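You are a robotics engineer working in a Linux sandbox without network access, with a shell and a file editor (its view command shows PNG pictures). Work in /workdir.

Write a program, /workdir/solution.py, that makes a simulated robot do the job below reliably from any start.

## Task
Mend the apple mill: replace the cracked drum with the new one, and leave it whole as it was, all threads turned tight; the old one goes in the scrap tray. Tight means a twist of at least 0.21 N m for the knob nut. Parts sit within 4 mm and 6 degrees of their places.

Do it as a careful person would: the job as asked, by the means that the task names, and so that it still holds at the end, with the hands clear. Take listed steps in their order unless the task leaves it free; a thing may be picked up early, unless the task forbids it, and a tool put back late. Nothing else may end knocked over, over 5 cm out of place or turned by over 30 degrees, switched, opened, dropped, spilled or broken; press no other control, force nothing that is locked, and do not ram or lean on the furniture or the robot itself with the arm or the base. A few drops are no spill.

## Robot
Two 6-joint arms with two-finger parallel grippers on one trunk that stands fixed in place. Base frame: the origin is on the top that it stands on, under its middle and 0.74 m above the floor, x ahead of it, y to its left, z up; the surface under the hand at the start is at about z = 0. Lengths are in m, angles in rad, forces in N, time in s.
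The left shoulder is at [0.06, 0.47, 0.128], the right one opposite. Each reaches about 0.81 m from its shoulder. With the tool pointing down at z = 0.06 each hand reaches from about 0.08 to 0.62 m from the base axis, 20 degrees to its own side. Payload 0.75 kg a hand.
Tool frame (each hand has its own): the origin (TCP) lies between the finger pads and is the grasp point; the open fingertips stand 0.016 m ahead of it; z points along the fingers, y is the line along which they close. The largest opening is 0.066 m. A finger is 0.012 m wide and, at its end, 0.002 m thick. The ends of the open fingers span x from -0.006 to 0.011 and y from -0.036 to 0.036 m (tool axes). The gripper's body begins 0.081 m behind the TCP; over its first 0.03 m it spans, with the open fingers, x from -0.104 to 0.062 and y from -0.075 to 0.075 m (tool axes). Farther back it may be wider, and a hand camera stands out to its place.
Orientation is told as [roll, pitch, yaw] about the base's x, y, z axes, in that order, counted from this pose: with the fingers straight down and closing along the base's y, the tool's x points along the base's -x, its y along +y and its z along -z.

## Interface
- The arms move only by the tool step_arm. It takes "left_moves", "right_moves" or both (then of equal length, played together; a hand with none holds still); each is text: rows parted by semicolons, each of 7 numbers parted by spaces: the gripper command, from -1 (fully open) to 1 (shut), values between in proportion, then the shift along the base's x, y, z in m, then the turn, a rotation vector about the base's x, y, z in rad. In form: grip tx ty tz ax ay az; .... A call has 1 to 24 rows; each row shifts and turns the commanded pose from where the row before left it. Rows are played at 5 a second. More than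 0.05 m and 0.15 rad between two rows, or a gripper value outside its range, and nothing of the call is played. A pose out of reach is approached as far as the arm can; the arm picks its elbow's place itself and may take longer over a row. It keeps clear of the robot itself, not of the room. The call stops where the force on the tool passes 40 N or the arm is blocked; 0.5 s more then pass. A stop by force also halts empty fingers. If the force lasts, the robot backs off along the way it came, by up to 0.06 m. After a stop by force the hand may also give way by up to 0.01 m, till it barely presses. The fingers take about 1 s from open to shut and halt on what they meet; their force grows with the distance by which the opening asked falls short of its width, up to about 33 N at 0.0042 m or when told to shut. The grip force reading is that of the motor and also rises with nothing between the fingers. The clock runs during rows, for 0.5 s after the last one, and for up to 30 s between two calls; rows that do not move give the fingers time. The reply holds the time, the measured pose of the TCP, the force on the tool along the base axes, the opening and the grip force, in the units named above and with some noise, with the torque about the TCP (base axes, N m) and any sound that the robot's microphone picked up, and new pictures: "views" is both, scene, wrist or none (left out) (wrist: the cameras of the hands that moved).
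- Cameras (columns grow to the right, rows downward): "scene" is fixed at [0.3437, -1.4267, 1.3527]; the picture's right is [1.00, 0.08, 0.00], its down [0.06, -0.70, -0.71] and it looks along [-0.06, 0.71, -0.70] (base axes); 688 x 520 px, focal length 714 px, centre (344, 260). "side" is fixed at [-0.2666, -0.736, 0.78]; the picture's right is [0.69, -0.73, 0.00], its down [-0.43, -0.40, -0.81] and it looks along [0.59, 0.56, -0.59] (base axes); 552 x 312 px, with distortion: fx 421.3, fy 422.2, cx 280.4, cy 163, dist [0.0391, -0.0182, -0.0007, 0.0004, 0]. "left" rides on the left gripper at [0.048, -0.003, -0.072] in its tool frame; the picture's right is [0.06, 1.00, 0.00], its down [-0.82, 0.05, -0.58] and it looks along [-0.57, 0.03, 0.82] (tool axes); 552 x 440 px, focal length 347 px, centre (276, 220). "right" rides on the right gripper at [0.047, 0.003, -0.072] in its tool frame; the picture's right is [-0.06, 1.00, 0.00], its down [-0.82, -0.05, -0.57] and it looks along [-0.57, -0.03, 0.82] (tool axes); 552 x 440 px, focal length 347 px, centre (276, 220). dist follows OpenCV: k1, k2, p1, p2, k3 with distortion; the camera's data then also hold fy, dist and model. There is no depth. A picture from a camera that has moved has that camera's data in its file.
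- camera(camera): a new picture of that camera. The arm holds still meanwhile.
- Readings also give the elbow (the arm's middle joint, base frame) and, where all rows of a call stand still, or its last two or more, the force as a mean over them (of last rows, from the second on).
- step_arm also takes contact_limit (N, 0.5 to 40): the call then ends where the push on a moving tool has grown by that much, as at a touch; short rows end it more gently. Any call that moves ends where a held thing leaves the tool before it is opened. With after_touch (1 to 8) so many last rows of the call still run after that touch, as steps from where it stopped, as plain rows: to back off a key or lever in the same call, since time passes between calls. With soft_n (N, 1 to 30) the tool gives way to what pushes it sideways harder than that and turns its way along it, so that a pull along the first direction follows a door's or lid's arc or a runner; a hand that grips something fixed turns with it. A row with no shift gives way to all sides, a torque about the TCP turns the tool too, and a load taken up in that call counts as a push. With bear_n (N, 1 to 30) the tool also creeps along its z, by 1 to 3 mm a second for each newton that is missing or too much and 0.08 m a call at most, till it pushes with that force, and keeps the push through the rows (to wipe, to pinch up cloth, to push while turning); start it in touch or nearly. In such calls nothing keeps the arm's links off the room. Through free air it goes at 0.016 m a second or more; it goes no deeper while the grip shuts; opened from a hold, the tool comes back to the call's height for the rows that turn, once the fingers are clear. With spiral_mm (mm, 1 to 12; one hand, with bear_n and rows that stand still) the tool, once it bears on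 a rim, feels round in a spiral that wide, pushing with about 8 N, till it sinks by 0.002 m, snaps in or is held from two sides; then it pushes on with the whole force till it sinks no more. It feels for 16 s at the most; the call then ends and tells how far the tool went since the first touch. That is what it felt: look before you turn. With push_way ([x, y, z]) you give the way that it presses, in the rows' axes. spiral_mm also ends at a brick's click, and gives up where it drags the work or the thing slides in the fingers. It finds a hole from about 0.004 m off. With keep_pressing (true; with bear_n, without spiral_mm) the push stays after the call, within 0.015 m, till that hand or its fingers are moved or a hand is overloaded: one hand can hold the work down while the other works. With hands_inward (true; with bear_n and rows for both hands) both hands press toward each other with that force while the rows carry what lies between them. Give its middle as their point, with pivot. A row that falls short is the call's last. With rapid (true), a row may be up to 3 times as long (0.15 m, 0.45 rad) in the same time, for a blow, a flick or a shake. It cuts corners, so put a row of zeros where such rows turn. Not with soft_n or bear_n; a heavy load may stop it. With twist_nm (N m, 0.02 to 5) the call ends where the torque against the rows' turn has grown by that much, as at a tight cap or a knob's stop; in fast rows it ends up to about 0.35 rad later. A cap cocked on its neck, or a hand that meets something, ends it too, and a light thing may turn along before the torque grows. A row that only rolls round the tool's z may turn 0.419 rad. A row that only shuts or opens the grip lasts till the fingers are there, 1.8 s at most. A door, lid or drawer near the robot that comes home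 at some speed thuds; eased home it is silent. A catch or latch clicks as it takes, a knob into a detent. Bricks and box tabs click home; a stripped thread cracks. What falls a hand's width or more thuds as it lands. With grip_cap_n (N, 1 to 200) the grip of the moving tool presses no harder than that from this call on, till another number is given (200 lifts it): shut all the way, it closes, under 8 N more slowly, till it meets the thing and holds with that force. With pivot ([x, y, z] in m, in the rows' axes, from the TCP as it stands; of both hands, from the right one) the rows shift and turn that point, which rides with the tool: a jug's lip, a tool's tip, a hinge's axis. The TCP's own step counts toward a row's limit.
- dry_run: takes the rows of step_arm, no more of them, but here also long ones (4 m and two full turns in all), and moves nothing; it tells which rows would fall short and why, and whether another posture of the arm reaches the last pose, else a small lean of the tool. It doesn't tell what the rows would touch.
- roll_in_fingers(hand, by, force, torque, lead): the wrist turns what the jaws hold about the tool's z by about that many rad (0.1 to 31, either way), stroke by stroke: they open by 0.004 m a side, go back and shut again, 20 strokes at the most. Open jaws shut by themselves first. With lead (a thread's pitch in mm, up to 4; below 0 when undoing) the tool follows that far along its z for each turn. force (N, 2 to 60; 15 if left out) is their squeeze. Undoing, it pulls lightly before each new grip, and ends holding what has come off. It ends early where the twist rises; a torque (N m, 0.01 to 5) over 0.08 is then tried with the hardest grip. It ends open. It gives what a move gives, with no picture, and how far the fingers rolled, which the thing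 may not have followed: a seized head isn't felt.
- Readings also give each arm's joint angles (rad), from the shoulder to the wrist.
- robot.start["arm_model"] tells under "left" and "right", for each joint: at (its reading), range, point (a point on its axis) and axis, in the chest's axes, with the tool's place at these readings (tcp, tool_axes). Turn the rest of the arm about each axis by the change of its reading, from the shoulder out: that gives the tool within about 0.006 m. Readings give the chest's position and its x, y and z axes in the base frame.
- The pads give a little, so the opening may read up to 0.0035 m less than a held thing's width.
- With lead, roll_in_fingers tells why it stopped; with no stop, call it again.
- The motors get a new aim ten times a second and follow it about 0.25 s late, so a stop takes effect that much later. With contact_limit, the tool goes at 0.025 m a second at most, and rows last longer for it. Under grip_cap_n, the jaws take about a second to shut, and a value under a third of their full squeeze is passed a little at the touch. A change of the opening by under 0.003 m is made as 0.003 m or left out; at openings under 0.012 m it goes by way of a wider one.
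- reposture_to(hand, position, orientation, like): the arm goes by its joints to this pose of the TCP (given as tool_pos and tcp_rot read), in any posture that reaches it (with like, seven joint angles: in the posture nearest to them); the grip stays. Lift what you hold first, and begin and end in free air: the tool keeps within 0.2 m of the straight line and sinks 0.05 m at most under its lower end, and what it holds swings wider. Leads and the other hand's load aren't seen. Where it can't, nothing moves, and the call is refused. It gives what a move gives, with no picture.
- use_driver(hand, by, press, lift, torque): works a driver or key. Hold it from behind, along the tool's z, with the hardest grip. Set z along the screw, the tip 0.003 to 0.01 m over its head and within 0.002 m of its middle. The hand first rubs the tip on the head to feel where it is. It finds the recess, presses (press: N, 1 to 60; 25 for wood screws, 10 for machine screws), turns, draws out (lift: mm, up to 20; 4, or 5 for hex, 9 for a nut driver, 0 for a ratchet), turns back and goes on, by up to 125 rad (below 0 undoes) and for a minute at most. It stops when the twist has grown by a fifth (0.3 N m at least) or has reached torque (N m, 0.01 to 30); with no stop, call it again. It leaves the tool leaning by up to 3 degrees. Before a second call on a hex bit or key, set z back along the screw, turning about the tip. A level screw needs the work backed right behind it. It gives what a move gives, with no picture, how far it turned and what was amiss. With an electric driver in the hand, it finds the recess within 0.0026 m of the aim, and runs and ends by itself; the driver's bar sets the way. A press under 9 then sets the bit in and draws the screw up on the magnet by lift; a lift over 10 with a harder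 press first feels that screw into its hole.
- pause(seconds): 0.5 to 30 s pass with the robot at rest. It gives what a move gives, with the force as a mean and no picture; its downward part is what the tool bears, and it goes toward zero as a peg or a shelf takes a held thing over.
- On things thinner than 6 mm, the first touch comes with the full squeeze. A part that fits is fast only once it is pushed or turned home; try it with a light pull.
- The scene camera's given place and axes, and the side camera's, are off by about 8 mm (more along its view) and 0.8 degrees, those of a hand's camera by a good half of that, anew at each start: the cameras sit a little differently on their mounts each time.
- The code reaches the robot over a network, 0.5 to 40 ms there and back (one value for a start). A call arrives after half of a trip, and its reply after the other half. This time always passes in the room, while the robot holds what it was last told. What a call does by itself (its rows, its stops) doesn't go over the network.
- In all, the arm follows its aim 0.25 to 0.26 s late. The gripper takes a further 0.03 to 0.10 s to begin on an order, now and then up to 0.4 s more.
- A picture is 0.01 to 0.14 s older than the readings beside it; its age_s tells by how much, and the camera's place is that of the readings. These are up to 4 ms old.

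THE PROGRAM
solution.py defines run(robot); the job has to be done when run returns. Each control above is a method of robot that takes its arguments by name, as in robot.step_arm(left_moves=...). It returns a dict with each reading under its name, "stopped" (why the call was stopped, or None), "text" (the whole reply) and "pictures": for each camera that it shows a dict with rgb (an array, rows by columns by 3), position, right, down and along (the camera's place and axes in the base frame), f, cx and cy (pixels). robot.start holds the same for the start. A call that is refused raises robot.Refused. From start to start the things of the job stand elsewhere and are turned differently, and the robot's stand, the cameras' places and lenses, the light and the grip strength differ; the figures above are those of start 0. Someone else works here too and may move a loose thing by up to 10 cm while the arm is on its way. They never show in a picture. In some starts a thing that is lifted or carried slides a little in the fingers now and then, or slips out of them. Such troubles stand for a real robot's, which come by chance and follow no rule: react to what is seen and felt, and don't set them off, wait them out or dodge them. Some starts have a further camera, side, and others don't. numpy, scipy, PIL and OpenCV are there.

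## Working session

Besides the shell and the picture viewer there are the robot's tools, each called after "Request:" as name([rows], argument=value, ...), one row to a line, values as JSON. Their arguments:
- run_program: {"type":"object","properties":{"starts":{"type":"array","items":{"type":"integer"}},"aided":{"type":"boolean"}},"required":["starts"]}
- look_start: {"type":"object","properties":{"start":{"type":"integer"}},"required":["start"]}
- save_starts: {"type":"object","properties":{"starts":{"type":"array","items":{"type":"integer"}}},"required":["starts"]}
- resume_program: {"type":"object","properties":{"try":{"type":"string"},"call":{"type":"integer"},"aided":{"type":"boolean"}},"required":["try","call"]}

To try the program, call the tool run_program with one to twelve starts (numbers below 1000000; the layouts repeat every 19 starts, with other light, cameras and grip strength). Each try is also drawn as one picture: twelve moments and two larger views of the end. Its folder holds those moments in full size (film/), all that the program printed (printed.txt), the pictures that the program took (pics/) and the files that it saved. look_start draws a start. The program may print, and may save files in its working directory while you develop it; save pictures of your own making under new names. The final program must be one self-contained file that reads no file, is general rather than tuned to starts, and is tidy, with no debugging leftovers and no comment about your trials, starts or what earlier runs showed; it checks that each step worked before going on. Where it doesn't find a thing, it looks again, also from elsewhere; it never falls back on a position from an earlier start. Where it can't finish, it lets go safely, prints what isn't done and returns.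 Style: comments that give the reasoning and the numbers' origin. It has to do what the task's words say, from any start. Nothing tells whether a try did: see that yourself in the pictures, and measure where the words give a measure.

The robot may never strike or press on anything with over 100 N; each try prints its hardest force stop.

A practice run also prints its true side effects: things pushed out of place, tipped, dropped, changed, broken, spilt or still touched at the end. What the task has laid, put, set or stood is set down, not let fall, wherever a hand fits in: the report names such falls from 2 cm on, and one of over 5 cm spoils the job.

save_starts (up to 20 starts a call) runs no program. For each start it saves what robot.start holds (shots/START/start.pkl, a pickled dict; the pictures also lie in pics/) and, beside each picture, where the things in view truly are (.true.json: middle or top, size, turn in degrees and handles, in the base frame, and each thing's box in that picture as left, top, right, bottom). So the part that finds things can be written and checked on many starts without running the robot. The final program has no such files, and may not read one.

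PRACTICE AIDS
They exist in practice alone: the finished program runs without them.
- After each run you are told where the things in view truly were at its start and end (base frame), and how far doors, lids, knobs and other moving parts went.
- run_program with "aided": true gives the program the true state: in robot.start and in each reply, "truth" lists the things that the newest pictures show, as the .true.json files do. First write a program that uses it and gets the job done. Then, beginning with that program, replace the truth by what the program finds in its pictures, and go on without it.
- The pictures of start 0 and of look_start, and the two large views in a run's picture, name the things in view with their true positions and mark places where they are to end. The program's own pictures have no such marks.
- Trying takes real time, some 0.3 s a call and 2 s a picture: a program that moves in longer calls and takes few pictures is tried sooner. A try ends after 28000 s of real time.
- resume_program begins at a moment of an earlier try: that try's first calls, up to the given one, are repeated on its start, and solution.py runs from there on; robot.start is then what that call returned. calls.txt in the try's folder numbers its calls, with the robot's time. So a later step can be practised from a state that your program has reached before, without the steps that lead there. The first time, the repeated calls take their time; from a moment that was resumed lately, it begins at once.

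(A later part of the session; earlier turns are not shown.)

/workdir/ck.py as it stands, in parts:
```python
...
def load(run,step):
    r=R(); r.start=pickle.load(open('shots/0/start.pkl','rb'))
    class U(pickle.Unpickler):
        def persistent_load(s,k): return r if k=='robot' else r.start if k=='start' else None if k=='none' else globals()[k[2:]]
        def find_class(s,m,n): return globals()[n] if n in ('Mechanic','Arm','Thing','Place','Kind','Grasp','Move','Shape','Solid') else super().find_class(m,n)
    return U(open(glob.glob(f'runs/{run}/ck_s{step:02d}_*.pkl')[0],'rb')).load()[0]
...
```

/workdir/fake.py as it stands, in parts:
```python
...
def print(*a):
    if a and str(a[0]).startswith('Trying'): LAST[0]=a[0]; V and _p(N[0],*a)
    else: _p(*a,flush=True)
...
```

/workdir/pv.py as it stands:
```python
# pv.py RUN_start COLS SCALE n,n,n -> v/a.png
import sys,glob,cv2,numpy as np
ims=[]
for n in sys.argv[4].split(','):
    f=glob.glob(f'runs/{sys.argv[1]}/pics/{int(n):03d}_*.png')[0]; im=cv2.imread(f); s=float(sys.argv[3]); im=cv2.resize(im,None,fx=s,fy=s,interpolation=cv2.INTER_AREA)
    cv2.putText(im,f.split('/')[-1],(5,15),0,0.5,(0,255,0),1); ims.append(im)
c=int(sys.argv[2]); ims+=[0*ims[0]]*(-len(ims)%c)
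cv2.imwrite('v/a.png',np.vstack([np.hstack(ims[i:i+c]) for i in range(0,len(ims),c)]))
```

View /workdir/runs/059_start61/film.png

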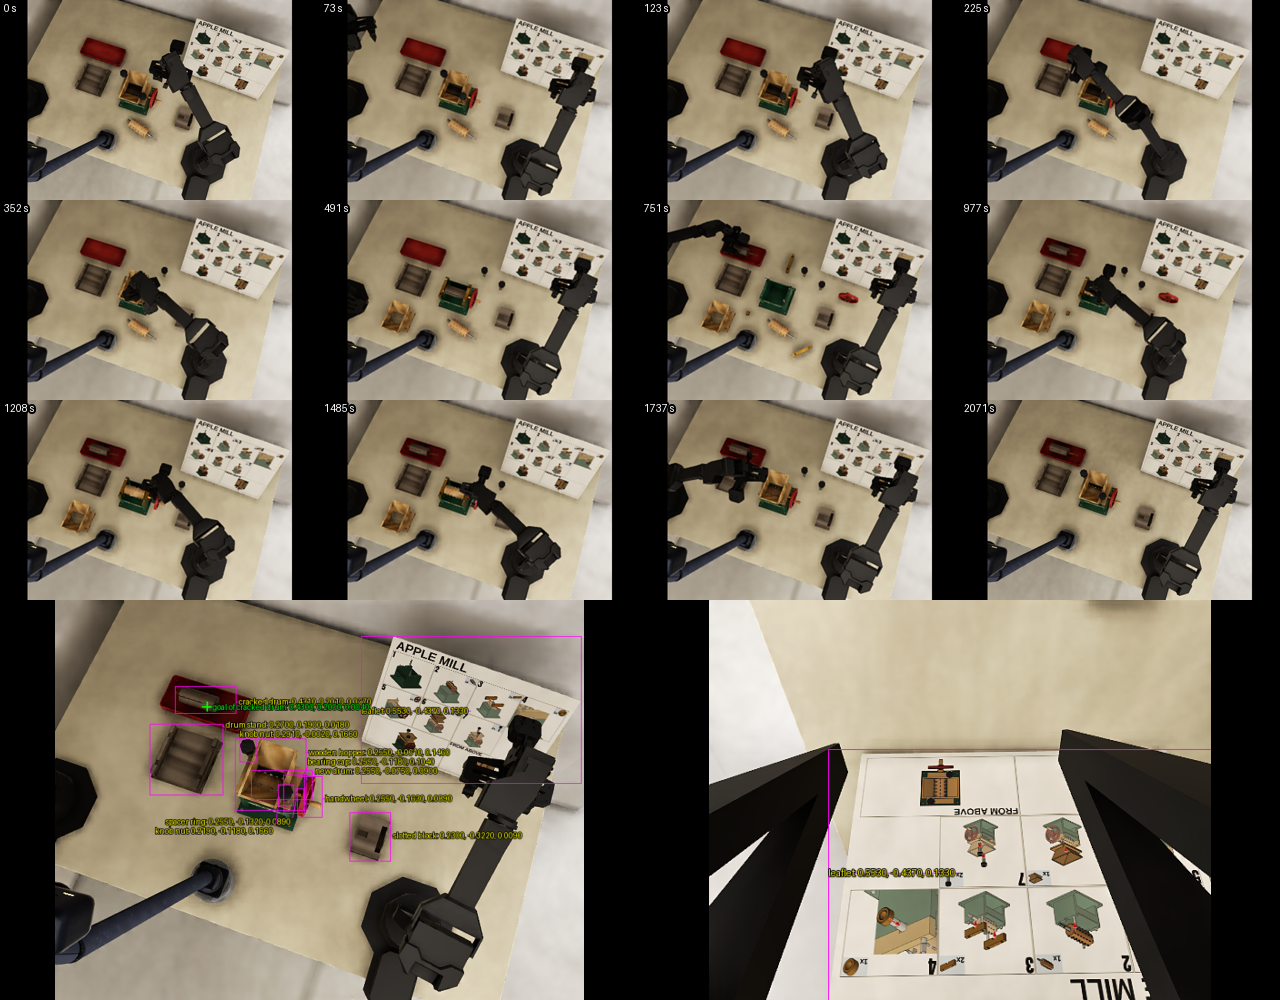

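```bash
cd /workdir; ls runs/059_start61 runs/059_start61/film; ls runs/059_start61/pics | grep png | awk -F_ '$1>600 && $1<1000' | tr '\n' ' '
```

```text
runs/059_start61:
calls.txt
film
film.png
pics
printed.txt
solution.py

runs/059_start61/film:
00_0s.png
01_73s.png
02_123s.png
03_225s.png
04_352s.png
05_491s.png
06_751s.png
07_977s.png
08_1208s.png
09_1485s.png
10_1737s.png
11_2071s.png
610_right.png 613_right.png 617_right.png 619_right.png 621_right.png 623_right.png 625_right.png 627_right.png 632_right.png 636_right.png 639_right.png 648_right.png 654_right.png 657_right.png 659_right.png 661_right.png 664_right.png 671_right.png 677_right.png 679_right.png 685_right.png 691_right.png 697_right.png 699_right.png 703_right.png 705_right.png 709_right.png 716_right.png 721_right.png 723_right.png 728_right.png 730_right.png 735_right.png 741_right.png 745_right.png 747_right.png 749_right.png 752_right.png 755_right.png 762_right.png 768_right.png 770_right.png 772_right.png 774_right.png 780_right.png 786_right.png 788_right.png 790_right.png 792_right.png 795_right.png 801_right.png 807_right.png 809_right.png 814_right.png 816_right.png 818_right.png 820_right.png 822_right.png 828_right.png 830_right.png 833_right.png 839_right.png 846_right.png 848_right.png 855_right.png 861_right.png 867_right.png 869_right.png 873_right.png 879_right.png 881_right.png 883_right.png 887_right.png 895_right.png 901_right.png 903_right.png 912_right.png 916_right.png 918_right.png 926_right.png 931_right.png 935_right.png 949_right.png 956_right.png 962_right.png 964_right.png 966_right.png 968_right.png 970_right.png 975_right.png 985_left.png 988_left.png 998_left.png 
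```

```bash
cd /workdir; python3 pv.py 059_start61 3 1.1 657,659,661,679,699,749,772,820,903; cp v/a.png v/b.png; python3 pv.py 059_start61 3 1.1 962,964,966,968,970,975
```

```text
(no output)
```

View /workdir/v/b.png

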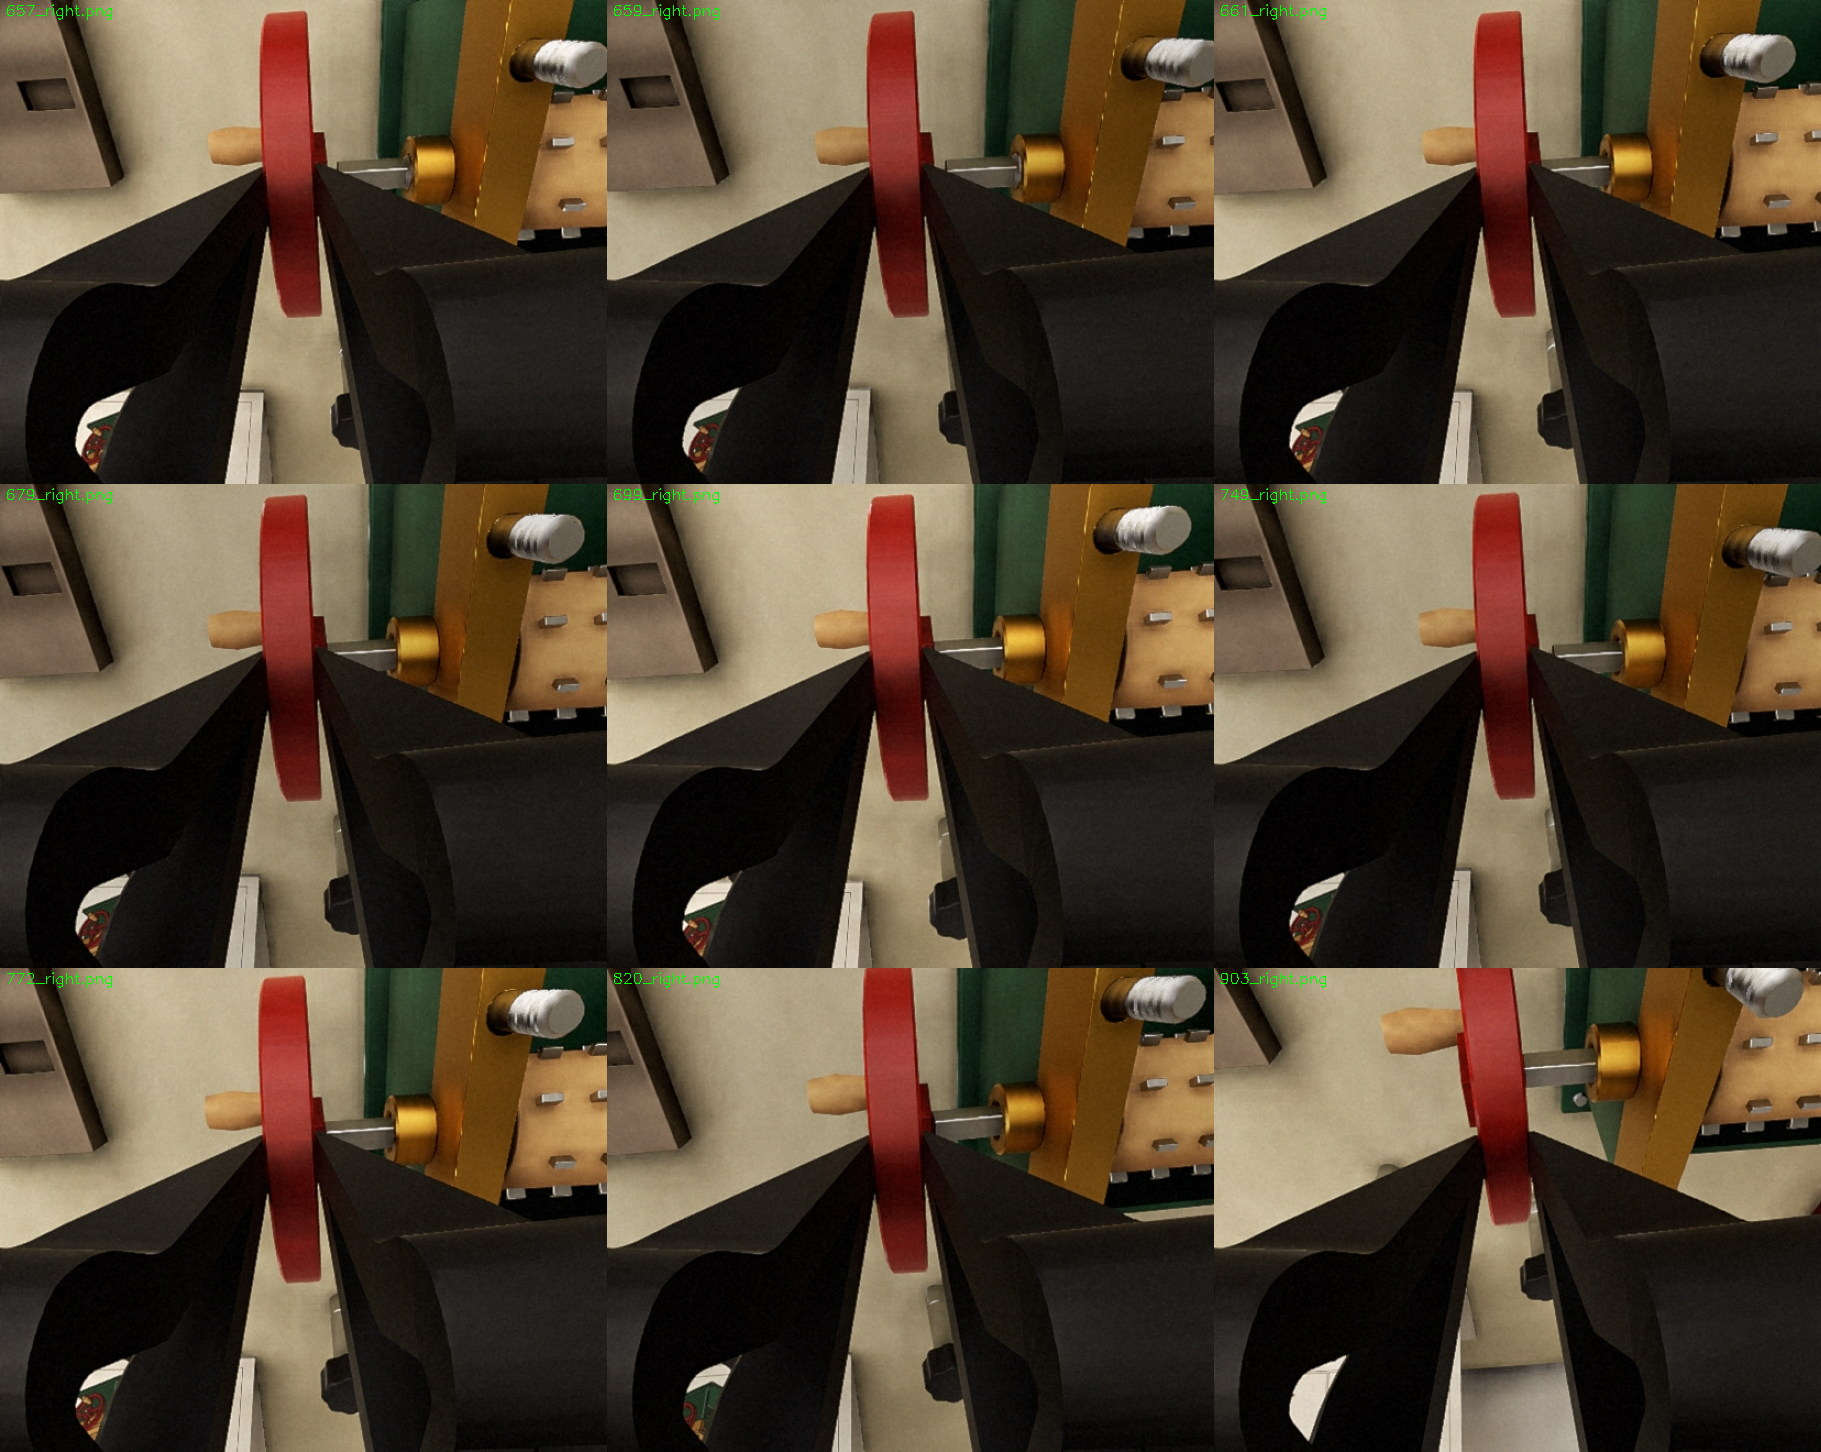

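Request:
run_program(starts=[62,63,64,65,66,67,68,79], aided=false)

```text
start 62: the program ran to its end; ended at 1680 s after 901 calls; force stops 0; side effects: none; picture: runs/060_start62/film.png
truly, at the start (base frame, m): new drum middle [0.039, 0.2, 0.024], turned -125.0 degrees; handwheel middle [0.255, 0.036, 0.09], turned 90.0 degrees; bearing cap middle [0.255, 0.198, 0.104], turned -90.0 degrees; bearing cap middle [0.255, 0.082, 0.104], turned -90.0 degrees; wooden hopper middle [0.255, 0.14, 0.146], turned -90.0 degrees; knob nut middle [0.291, 0.198, 0.166], turned -90.0 degrees; knob nut middle [0.219, 0.082, 0.166], turned -90.0 degrees; cracked drum middle [0.255, 0.123, 0.09], turned -90.0 degrees; scrap tray inside top [0.43, 0.4, 0.004], turned -90.0 degrees; scrap tray middle [0.43, 0.4, 0.013], turned -90.0 degrees; drum stand middle [0.27, 0.39, 0.018], turned -90.0 degrees; leaflet middle [0.519, -0.225, 0.133], turned -90.0 degrees
truly, at the end (base frame, m): new drum middle [0.255, 0.123, 0.09], turned -90.0 degrees; handwheel middle [0.255, 0.037, 0.089], turned 0.0 degrees; bearing cap middle [0.255, 0.198, 0.104], turned -90.0 degrees; bearing cap middle [0.256, 0.083, 0.104], turned -90.0 degrees; wooden hopper middle [0.255, 0.139, 0.146], turned -90.0 degrees; knob nut middle [0.291, 0.198, 0.166], turned -58.0 degrees; knob nut middle [0.219, 0.082, 0.166], turned -75.0 degrees; cracked drum middle [0.432, 0.402, 0.027], turned -90.0 degrees; scrap tray inside top [0.43, 0.4, 0.004], turned -90.0 degrees; drum stand middle [0.27, 0.39, 0.018], turned -90.0 degrees; scrap tray middle [0.43, 0.4, 0.013], turned -90.0 degrees; leaflet middle [0.519, -0.225, 0.133], turned -90.0 degrees
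The mill is mended, and the cracked drum lies in the scrap tray.

start 63: the program ran to its end; ended at 1551 s after 813 calls; force stops 0; side effects: none; picture: runs/060_start63/film.png
truly, at the start (base frame, m): new drum middle [0.139, 0.218, 0.028], turned 33.0 degrees; spacer ring middle [0.255, -0.032, 0.089], turned 90.0 degrees; handwheel middle [0.255, -0.064, 0.09], turned 90.0 degrees; bearing cap middle [0.255, 0.098, 0.104], turned -90.0 degrees; bearing cap middle [0.255, -0.018, 0.104], turned -90.0 degrees; wooden hopper middle [0.255, 0.04, 0.146], turned -90.0 degrees; knob nut middle [0.291, 0.098, 0.166], turned -90.0 degrees; knob nut middle [0.219, -0.018, 0.166], turned -90.0 degrees; cracked drum middle [0.255, 0.023, 0.09], turned -90.0 degrees; scrap tray inside top [0.43, 0.3, 0.004], turned -90.0 degrees; drum stand middle [0.231, 0.216, 0.018], turned -81.0 degrees; leaflet middle [0.5, -0.366, 0.133], turned -96.0 degrees; scrap tray middle [0.43, 0.3, 0.013], turned -90.0 degrees; slotted block middle [0.23, -0.222, 0.009], turned -90.0 degrees
truly, at the end (base frame, m): new drum middle [0.255, 0.024, 0.09], turned -90.0 degrees; handwheel middle [0.255, -0.063, 0.089], turned 0.0 degrees; bearing cap middle [0.255, 0.098, 0.104], turned -90.0 degrees; bearing cap middle [0.255, -0.018, 0.104], turned -90.0 degrees; wooden hopper middle [0.256, 0.04, 0.146], turned -90.0 degrees; knob nut middle [0.291, 0.098, 0.166], turned -64.0 degrees; knob nut middle [0.219, -0.018, 0.166], turned -70.0 degrees; cracked drum middle [0.43, 0.301, 0.027], turned -90.0 degrees; scrap tray inside top [0.43, 0.3, 0.004], turned -90.0 degrees; leaflet middle [0.5, -0.366, 0.133], turned -96.0 degrees; scrap tray middle [0.43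, 0.3, 0.013], turned -90.0 degrees; slotted block middle [0.23, -0.222, 0.009], turned -90.0 degrees; drum stand middle [0.231, 0.217, 0.018], turned -81.0 degrees
The mill is mended, and the cracked drum lies in the scrap tray.

start 64: the program ran to its end; ended at 2008 s after 1105 calls; force stops 0; side effects: none; picture: runs/060_start64/film.png
truly, at the start (base frame, m): new drum middle [0.02, 0.255, 0.026], turned 146.0 degrees; handwheel middle [0.155, -0.114, 0.09], turned 90.0 degrees; bearing cap middle [0.155, 0.048, 0.104], turned -90.0 degrees; bearing cap middle [0.155, -0.068, 0.104], turned -90.0 degrees; wooden hopper middle [0.155, -0.01, 0.146], turned -90.0 degrees; knob nut middle [0.191, 0.048, 0.166], turned -90.0 degrees; knob nut middle [0.119, -0.068, 0.166], turned -90.0 degrees; cracked drum middle [0.155, -0.027, 0.09], turned -90.0 degrees; scrap tray inside top [0.33, 0.25, 0.004], turned -90.0 degrees; scrap tray middle [0.33, 0.25, 0.013], turned -90.0 degrees; drum stand middle [0.137, 0.259, 0.018], turned -88.0 degrees; leaflet middle [0.464, -0.21, 0.133], turned -104.0 degrees; slotted block middle [0.13, -0.272, 0.009], turned -90.0 degrees
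truly, at the end (base frame, m): new drum middle [0.155, -0.024, 0.09], turned -90.0 degrees; handwheel middle [0.154, -0.116, 0.089], turned 0.0 degrees; bearing cap middle [0.156, 0.049, 0.104], turned -90.0 degrees; bearing cap middle [0.155, -0.068, 0.104], turned -90.0 degrees; wooden hopper middle [0.155, -0.011, 0.146], turned -90.0 degrees; knob nut middle [0.191, 0.048, 0.166], turned -70.0 degrees; knob nut middle [0.119, -0.068, 0.166], turned -95.0 degrees; cracked drum middle [0.331, 0.252, 0.027], turned -90.0 degrees; scrap tray inside top [0.33, 0.25, 0.004], turned -90.0 degrees; leaflet middle [0.464, -0.21, 0.133], turned -104.0 degrees; scrap tray middle [0.33, 0.25, 0.013], turned -90.0 degrees; slotted block middle [0.13, -0.272, 0.009], turned -90.0 degrees; drum stand middle [0.137, 0.259, 0.018], turned -88.0 degrees
Trying again: the bearing cap does not go in.
The mill is mended, and the cracked drum lies in the scrap tray.

start 65: the program ran to its end; ended at 1566 s after 833 calls; force stops 0; side effects: none; picture: runs/060_start65/film.png
truly, at the start (base frame, m): new drum middle [0.064, 0.144, 0.024], turned -124.0 degrees; spacer ring middle [0.255, -0.133, 0.089], turned 90.0 degrees; handwheel middle [0.255, -0.164, 0.09], turned 90.0 degrees; bearing cap middle [0.255, -0.002, 0.104], turned -90.0 degrees; bearing cap middle [0.255, -0.118, 0.104], turned -90.0 degrees; wooden hopper middle [0.255, -0.06, 0.146], turned -90.0 degrees; knob nut middle [0.291, -0.002, 0.166], turned -90.0 degrees; knob nut middle [0.219, -0.118, 0.166], turned -90.0 degrees; cracked drum middle [0.255, -0.077, 0.09], turned -90.0 degrees; scrap tray inside top [0.43, 0.2, 0.004], turned -90.0 degrees; drum stand middle [0.27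, 0.19, 0.018], turned -90.0 degrees; leaflet middle [0.495, -0.257, 0.133], turned -95.0 degrees; slotted block middle [0.23, -0.322, 0.009], turned -90.0 degrees; scrap tray middle [0.43, 0.2, 0.013], turned -90.0 degrees
truly, at the end (base frame, m): new drum middle [0.255, -0.075, 0.09], turned -90.0 degrees; handwheel middle [0.256, -0.166, 0.089], turned -180.0 degrees; bearing cap middle [0.255, -0.002, 0.104], turned -90.0 degrees; bearing cap middle [0.256, -0.117, 0.104], turned -90.0 degrees; wooden hopper middle [0.254, -0.059, 0.146], turned -90.0 degrees; knob nut middle [0.291, -0.002, 0.166], turned -46.0 degrees; knob nut middle [0.219, -0.118, 0.166], turned 3.0 degrees; cracked drum middle [0.432, 0.2, 0.027], turned -90.0 degrees; scrap tray inside top [0.43, 0.2, 0.004], turned -90.0 degrees; slotted block middle [0.23, -0.322, 0.009], turned -90.0 degrees; leaflet middle [0.495, -0.257, 0.133], turned -95.0 degrees
The mill is mended, and the cracked drum lies in the scrap tray.

start 66: the program ran to its end; ended at 1692 s after 922 calls; force stops 2, the hardest at 49 N; side effects: none; picture: runs/060_start66/film.png
truly, at the start (base frame, m): new drum middle [0.25, 0.072, 0.024], turned 146.0 degrees; handwheel middle [0.255, -0.164, 0.09], turned 90.0 degrees; bearing cap middle [0.255, -0.002, 0.104], turned -90.0 degrees; bearing cap middle [0.255, -0.118, 0.104], turned -90.0 degrees; wooden hopper middle [0.255, -0.06, 0.146], turned -90.0 degrees; knob nut middle [0.291, -0.002, 0.166], turned -90.0 degrees; knob nut middle [0.219, -0.118, 0.166], turned -90.0 degrees; cracked drum middle [0.255, -0.077, 0.09], turned -90.0 degrees; scrap tray inside top [0.43, 0.2, 0.004], turned -90.0 degrees; drum stand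 middle [0.27, 0.19, 0.018], turned -90.0 degrees; slotted block middle [0.23, -0.322, 0.009], turned -90.0 degrees; leaflet middle [0.547, -0.348, 0.133], turned -97.0 degrees; scrap tray middle [0.43, 0.2, 0.013], turned -90.0 degrees
truly, at the end (base frame, m): new drum middle [0.255, -0.074, 0.09], turned -90.0 degrees; handwheel middle [0.256, -0.164, 0.089], turned -180.0 degrees; bearing cap middle [0.255, -0.001, 0.104], turned -90.0 degrees; bearing cap middle [0.255, -0.118, 0.104], turned -90.0 degrees; wooden hopper middle [0.254, -0.06, 0.146], turned -90.0 degrees; knob nut middle [0.291, -0.002, 0.166], turned -90.0 degrees; knob nut middle [0.219, -0.118, 0.166], turned 6.0 degrees; cracked drum middle [0.432, 0.2, 0.027], turned -89.0 degrees; scrap tray inside top [0.43, 0.2, 0.004], turned -90.0 degrees; slotted block middle [0.23, -0.322, 0.009], turned -90.0 degrees; leaflet middle [0.547, -0.348, 0.133], turned -97.0 degrees
Trying again: the bearing cap does not come free.
The mill is mended, and the cracked drum lies in the scrap tray.

start 67: the program ran to its end; ended at 1498 s after 789 calls; force stops 0; side effects: none; picture: runs/060_start67/film.png
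truly, at the start (base frame, m): new drum middle [0.064, 0.208, 0.024], turned 98.0 degrees; handwheel middle [0.255, 0.036, 0.09], turned 90.0 degrees; bearing cap middle [0.255, 0.198, 0.104], turned -90.0 degrees; bearing cap middle [0.255, 0.082, 0.104], turned -90.0 degrees; wooden hopper middle [0.255, 0.14, 0.146], turned -90.0 degrees; knob nut middle [0.291, 0.198, 0.166], turned -90.0 degrees; knob nut middle [0.219, 0.082, 0.166], turned -90.0 degrees; cracked drum middle [0.255, 0.123, 0.09], turned -90.0 degrees; scrap tray inside top [0.43, 0.4, 0.004], turned -90.0 degrees; drum stand middle [0.27, 0.39, 0.018], turned -90.0 degrees; scrap tray middle [0.43, 0.4, 0.013], turned -90.0 degrees
truly, at the end (base frame, m): new drum middle [0.255, 0.122, 0.09], turned -90.0 degrees; handwheel middle [0.254, 0.036, 0.089], turned 0.0 degrees; bearing cap middle [0.255, 0.197, 0.104], turned -90.0 degrees; bearing cap middle [0.255, 0.082, 0.104], turned -90.0 degrees; wooden hopper middle [0.256, 0.139, 0.146], turned -90.0 degrees; knob nut middle [0.291, 0.198, 0.166], turned 122.0 degrees; knob nut middle [0.219, 0.082, 0.166], turned -76.0 degrees; cracked drum middle [0.431, 0.401, 0.027], turned -90.0 degrees; scrap tray inside top [0.43, 0.4, 0.004], turned -90.0 degrees; drum stand middle [0.27, 0.39, 0.018], turned -90.0 degrees; scrap tray middle [0.43, 0.4, 0.013], turned -90.0 degrees
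The mill is mended, and the cracked drum lies in the scrap tray.

start 68: the program ran to its end; ended at 1794 s after 983 calls; force stops 0; side effects: none; picture: runs/060_start68/film.png
truly, at the start (base frame, m): new drum middle [0.172, 0.119, 0.024], turned 7.0 degrees; spacer ring middle [0.255, -0.083, 0.089], turned 90.0 degrees; handwheel middle [0.255, -0.114, 0.09], turned 90.0 degrees; bearing cap middle [0.255, 0.048, 0.104], turned -90.0 degrees; bearing cap middle [0.255, -0.068, 0.104], turned -90.0 degrees; wooden hopper middle [0.255, -0.01, 0.146], turned -90.0 degrees; knob nut middle [0.291, 0.048, 0.166], turned -90.0 degrees; knob nut middle [0.219, -0.068, 0.166], turned -90.0 degrees; cracked drum middle [0.255, -0.027, 0.09], turned -90.0 degrees; scrap tray inside top [0.43, 0.25, 0.004], turned -90.0 degrees; drum stand middle [0.27, 0.24, 0.018], turned -90.0 degrees; slotted block middle [0.23, -0.272, 0.009], turned -90.0 degrees; scrap tray middle [0.43, 0.25, 0.013], turned -90.0 degrees; leaflet middle [0.536, -0.262, 0.133], turned -93.0 degrees
truly, at the end (base frame, m): new drum middle [0.254, -0.025, 0.09], turned -90.0 degrees; handwheel middle [0.254, -0.114, 0.089], turned 0.0 degrees; bearing cap middle [0.254, 0.048, 0.104], turned -90.0 degrees; bearing cap middle [0.255, -0.068, 0.104], turned -90.0 degrees; wooden hopper middle [0.255, -0.01, 0.146], turned -90.0 degrees; knob nut middle [0.291, 0.048, 0.166], turned 56.0 degrees; knob nut middle [0.219, -0.068, 0.166], turned 7.0 degrees; cracked drum middle [0.431, 0.25, 0.027], turned -90.0 degrees; scrap tray inside top [0.43, 0.25, 0.004], turned -90.0 degrees; slotted block middle [0.23, -0.272, 0.009], turned -90.0 degrees; leaflet middle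 [0.536, -0.262, 0.133], turned -93.0 degrees; drum stand middle [0.27, 0.24, 0.018], turned -90.0 degrees; scrap tray middle [0.43, 0.25, 0.013], turned -90.0 degrees
The mill is mended, and the cracked drum lies in the scrap tray.

start 79: the program ran to its end; ended at 1662 s after 883 calls; force stops 0; side effects: none; picture: runs/060_start79/film.png
truly, at the start (base frame, m): new drum middle [0.093, 0.165, 0.024], turned 67.0 degrees; spacer ring middle [0.255, -0.032, 0.089], turned 90.0 degrees; handwheel middle [0.255, -0.064, 0.09], turned 90.0 degrees; bearing cap middle [0.255, 0.098, 0.104], turned -90.0 degrees; bearing cap middle [0.255, -0.018, 0.104], turned -90.0 degrees; wooden hopper middle [0.255, 0.04, 0.146], turned -90.0 degrees; knob nut middle [0.291, 0.098, 0.166], turned -90.0 degrees; knob nut middle [0.219, -0.018, 0.166], turned -90.0 degrees; cracked drum middle [0.255, 0.023, 0.09], turned -90.0 degrees; scrap tray inside top [0.43, 0.3, 0.004], turned -90.0 degrees; drum stand middle [0.27, 0.29, 0.018], turned -90.0 degrees; scrap tray middle [0.43, 0.3, 0.013], turned -90.0 degrees; leaflet middle [0.507, -0.256, 0.133], turned -106.0 degrees; slotted block middle [0.23, -0.222, 0.009], turned -90.0 degrees
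truly, at the end (base frame, m): new drum middle [0.255, 0.023, 0.09], turned -90.0 degrees; spacer ring middle [0.255, -0.031, 0.089], turned 180.0 degrees; handwheel middle [0.255, -0.063, 0.089], turned 0.0 degrees; bearing cap middle [0.256, 0.098, 0.104], turned -90.0 degrees; bearing cap middle [0.255, -0.017, 0.104], turned -90.0 degrees; wooden hopper middle [0.256, 0.041, 0.146], turned -90.0 degrees; knob nut middle [0.291, 0.098, 0.166], turned -64.0 degrees; knob nut middle [0.219, -0.018, 0.166], turned -37.0 degrees; cracked drum middle [0.431, 0.3, 0.027], turned -90.0 degrees; scrap tray inside top [0.43, 0.3, 0.004], turned -90.0 degrees; drum stand middle [0.27, 0.29, 0.018], turned -90.0 degrees; scrap tray middle [0.43, 0.3, 0.013], turned -90.0 degrees; leaflet middle [0.507, -0.256, 0.133], turned -106.0 degrees; slotted block middle [0.23, -0.222, 0.009], turned -90.0 degrees
The mill is mended, and the cracked drum lies in the scrap tray.
```

```bash
cd /workdir
cat > w1.py <<'EOF'
# w1.py RUN_start : pictures in which the hand's camera is near the wheel's seat, late in the run
import sys,glob,json,numpy as np
run=sys.argv[1]; my=float(sys.argv[3]); mx=float(sys.argv[2]); out=[]
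for f in sorted(glob.glob(f'runs/{run}/pics/*.json'),key=lambda f:int(f.split('/')[-1].split('_')[0])):
    n=int(f.split('/')[-1].split('_')[0]); c=json.load(open(f)); p=np.array(c['position'])*1000-[mx,my,0]
    if n>450 and -145<p[1]<-70 and abs(p[0])<90 and p[2]<270: out.append('%d:%.0f,%.0f'%(n,p[1],p[2]))
print(run,' '.join(out))
EOF
python3 w1.py 060_start64 155 -10; python3 w1.py 060_start65 255 -60; python3 w1.py 060_start66 255 -60
cat > ends.py <<'EOF'
import sys,glob,cv2,numpy as np
ims=[]
for r in sys.argv[1:]:
    im=cv2.imread(sorted(glob.glob(f'runs/{r}/film/*.png'))[-1]); im=cv2.resize(im,(688,520)); cv2.putText(im,r,(5,20),0,.7,(0,255,0),2); ims.append(im)
ims+=[0*ims[0]]*(-len(ims)%3)
cv2.imwrite('v/b.png',np.vstack([np.hstack(ims[i:i+3]) for i in range(0,len(ims),3)]))
EOF
python3 ends.py 059_start60 060_start{62,63,64,65,66,67,68,79}
```

```text
060_start64 801:-144,90 825:-144,151 827:-143,150 850:-138,214 857:-117,218 863:-116,218 869:-117,217 872:-106,216 879:-119,214 884:-119,212 890:-118,212 892:-107,212 894:-97,213 899:-101,267
060_start65 484:-79,208 619:-142,152 642:-141,196 649:-121,193 651:-123,194 653:-113,192 655:-105,192 657:-100,193
060_start66 703:-130,225 710:-110,223 716:-108,225 723:-109,225 725:-102,226 731:-108,225 737:-109,226 740:-110,226 742:-98,226 744:-88,226
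```

View /workdir/v/b.png

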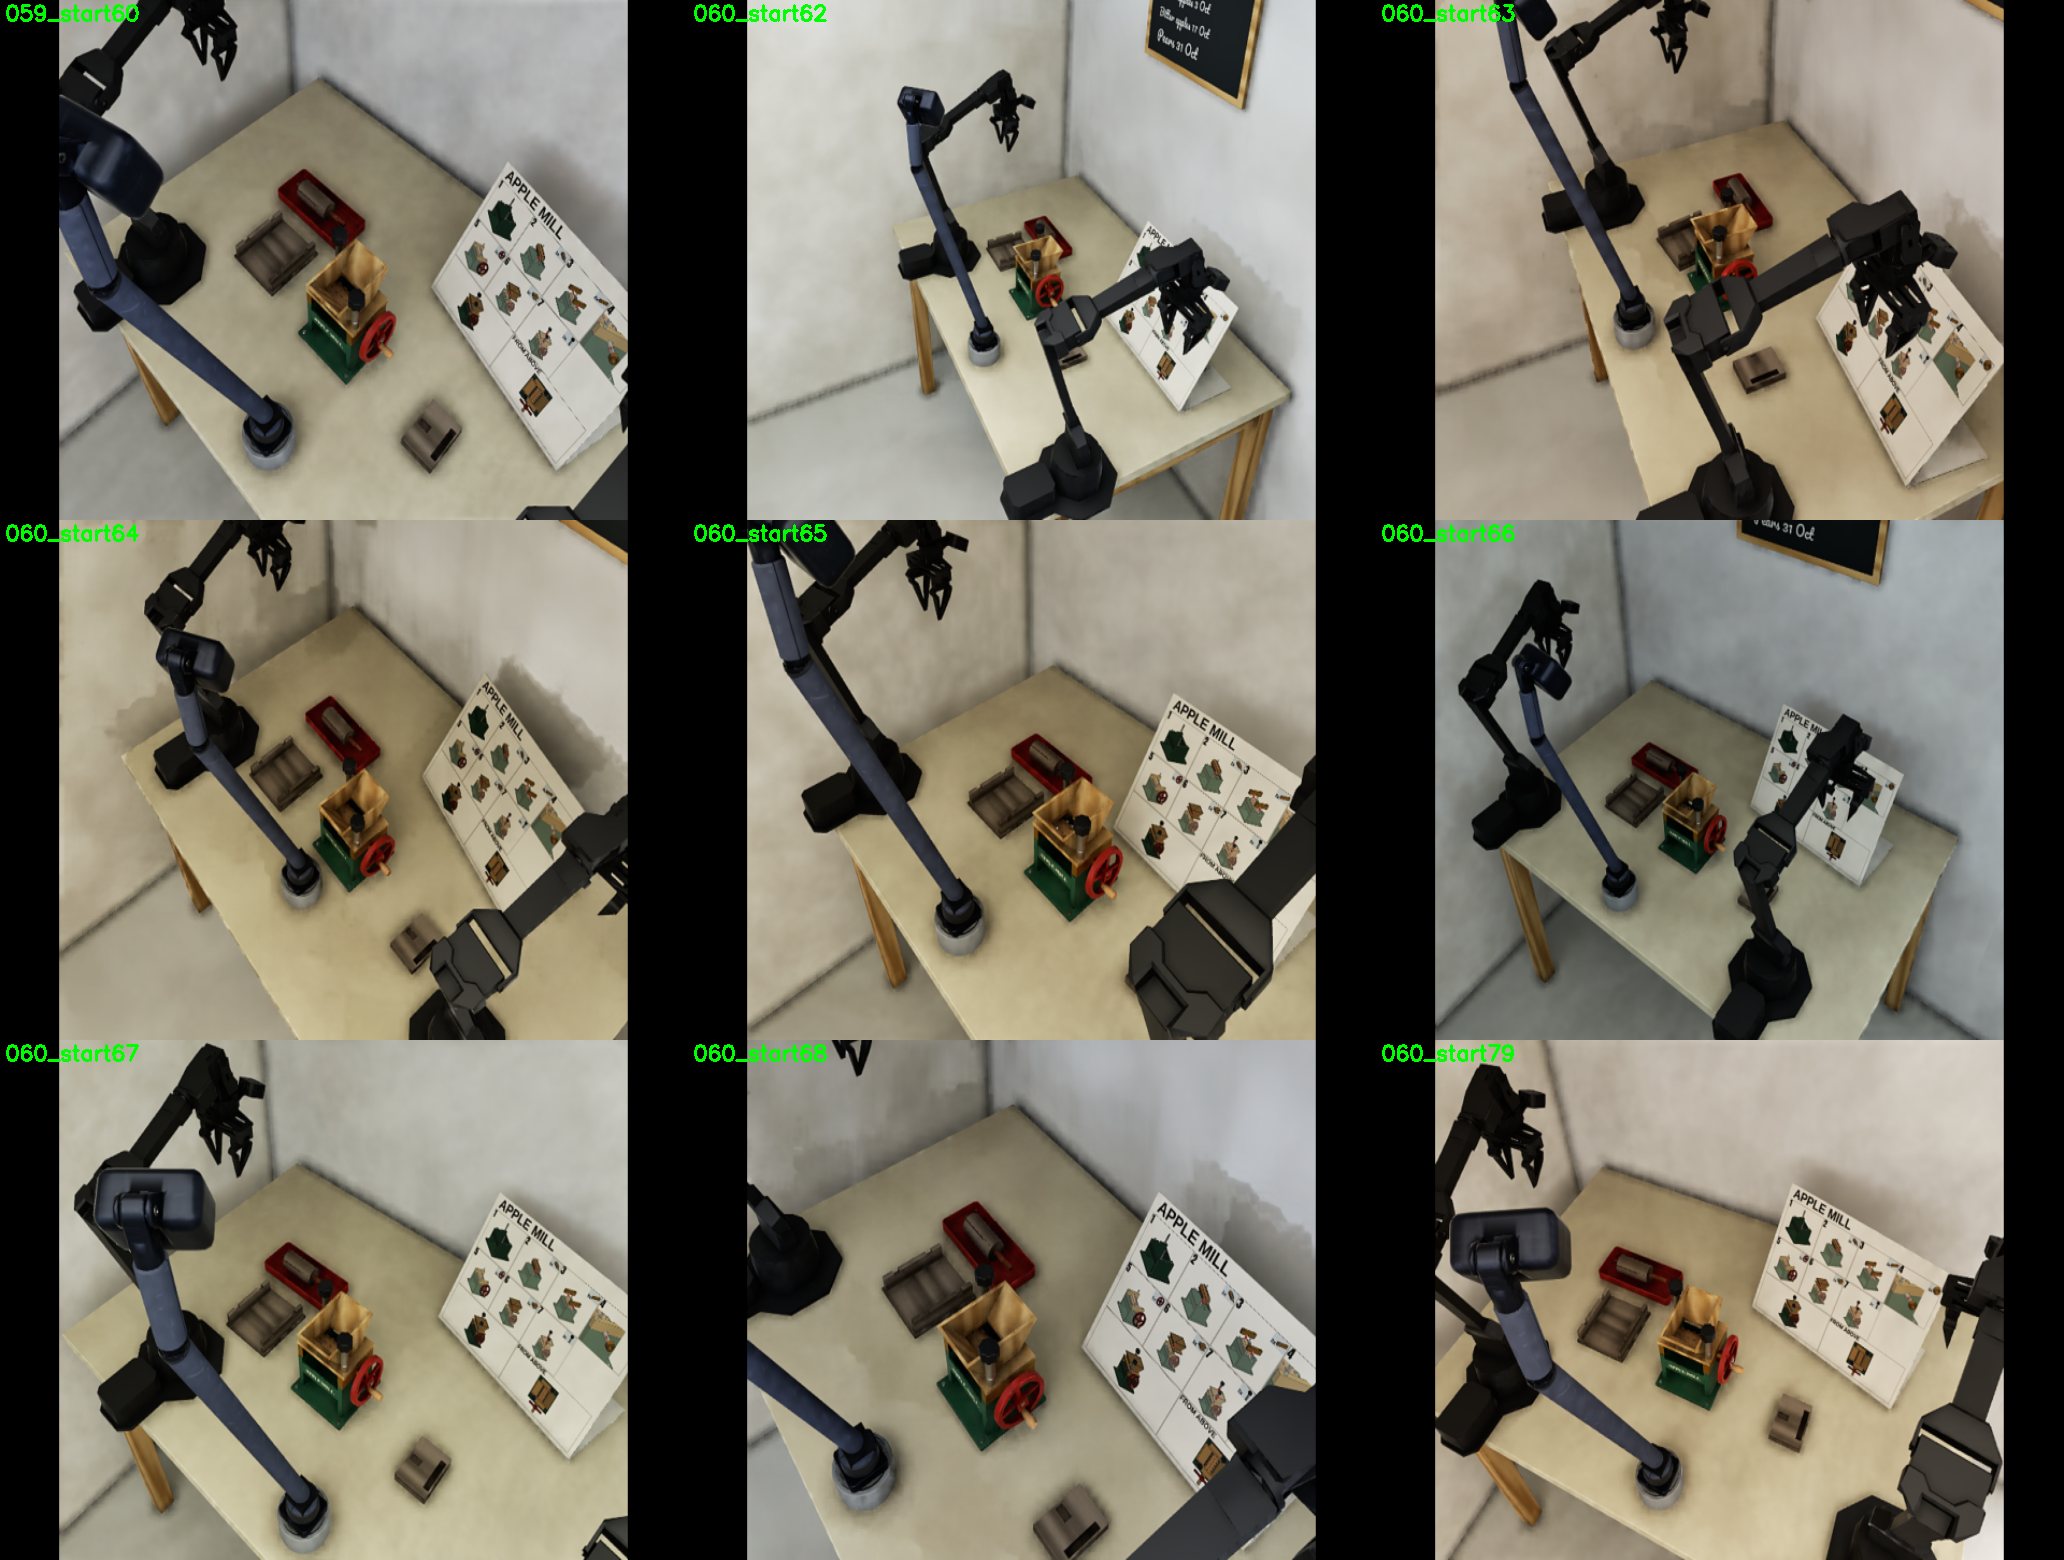

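```bash
cd /workdir; python3 pv.py 060_start64 3 1.1 892,894,899; cp v/a.png v/b.png; python3 pv.py 060_start65 3 1.1 655,657,662; python3 -c "
import cv2,numpy as np
cv2.imwrite('v/a.png',np.vstack([cv2.imread('v/b.png'),cv2.imread('v/a.png')]))"; for s in 64 66; do ls runs/060_start$s/pics | grep png | awk -F_ '$1>300 && $1<800' | sed 's/.png//; s/_right/r/; s/_left/l/' | tr '\n' ' '; echo; done; grep -c . runs/060_start66/calls.txt; grep -n "stop" runs/060_start66/calls.txt | head
```

```text
308r 312r 314r 327r 331r 334r 343r 346r 355r 360r 363r 378r 381r 390r 399l 402l 416l 420l 429l 435l 440l 443l 452l 462l 467l 471l 474l 487l 496l 500l 510r 513r 522r 530r 536r 542r 544r 550r 552r 556r 563r 565r 567r 573r 579r 585r 587r 591r 593r 595r 598r 601r 604r 607r 610r 613r 616r 619r 622r 625r 628r 631r 634r 638r 645r 648r 657r 663r 666r 676r 678r 684r 689r 691r 693r 695r 698r 701r 704r 707r 710r 713r 715r 717r 719r 724r 728r 737l 740l 751l 758l 765l 771l 773l 775l 777l 779l 781l 783l 788l 798r 
305r 309r 311r 319r 325r 328r 340r 343r 352r 356r 359r 373r 376r 386r 391r 394r 409r 413r 416r 427r 430r 439r 446l 451l 454l 467l 477l 481l 485l 488l 500l 508l 516r 521r 524r 531r 538r 544r 547r 549r 551r 553r 556r 558r 560r 562r 567r 572r 575r 584r 590r 596r 602r 604r 606r 608r 612r 615r 618r 620r 622r 624r 629r 634r 637r 651r 658r 664r 668r 670r 672r 674r 676r 678r 684r 689r 692r 703r 710r 716r 723r 725r 731r 737r 740r 742r 744r 749r 759l 762l 771l 778l 784l 790l 792l 795l 797l 
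922
```

View /workdir/v/a.png

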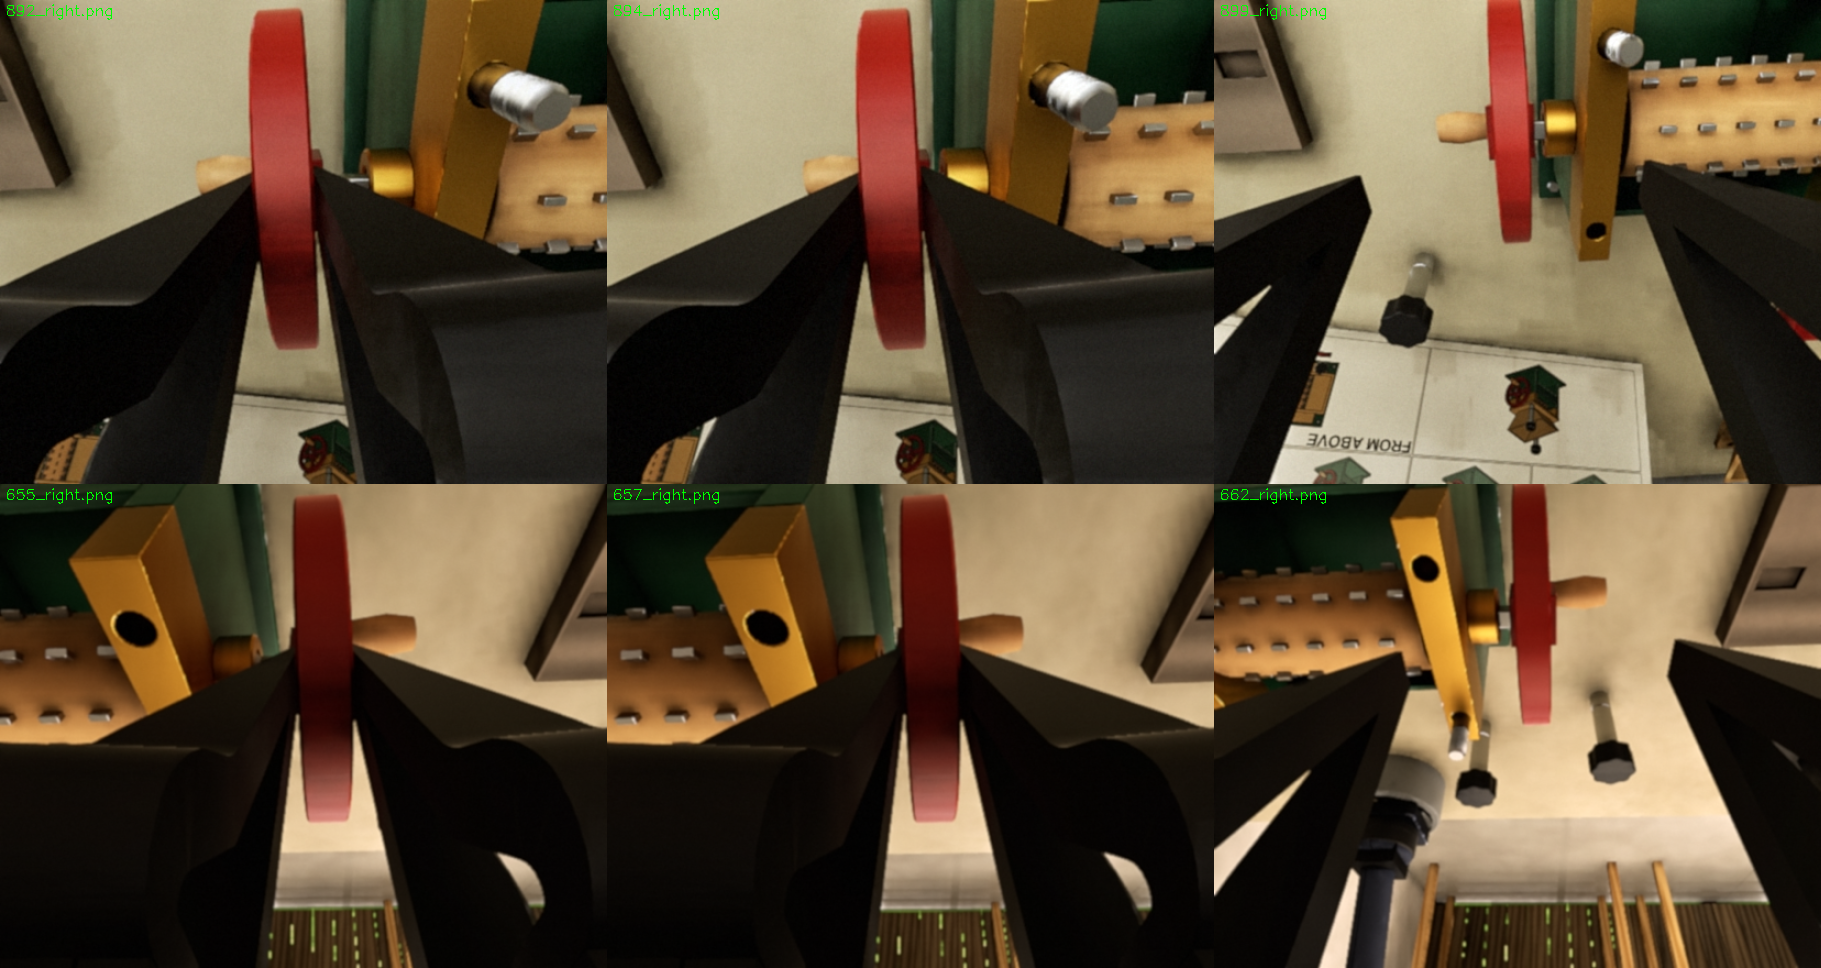

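```bash
cd /workdir; python3 pv.py 060_start64 4 0.85 542,544,567,587,591,593,595,604,619,634,704,719; cp v/a.png v/b.png; python3 pv.py 060_start66 4 0.85 305,309,311,319,325,328,340,343,352,356,359,373; sed -n 305,330p runs/060_start66/calls.txt | tr '\n' ';'
```

```text
305 585.9 s step_arm;306 586.8 s step_arm;307 587.8 s step_arm;308 588.5 s step_arm;309 589.4 s step_arm;310 591.6 s step_arm;311 592.7 s step_arm;312 593.4 s step_arm;313 597.8 s step_arm;314 600.3 s step_arm;315 601.1 s reposture_to;316 601.8 s step_arm;317 603.5 s step_arm;318 605.0 s step_arm;319 605.7 s step_arm;320 607.9 s step_arm;321 609.5 s step_arm;322 610.8 s step_arm;323 612.1 s step_arm;324 614.0 s step_arm;325 615.0 s step_arm;326 618.5 s step_arm;327 619.6 s step_arm;328 621.9 s step_arm;329 627.2 s step_arm;330 629.2 s step_arm;
```

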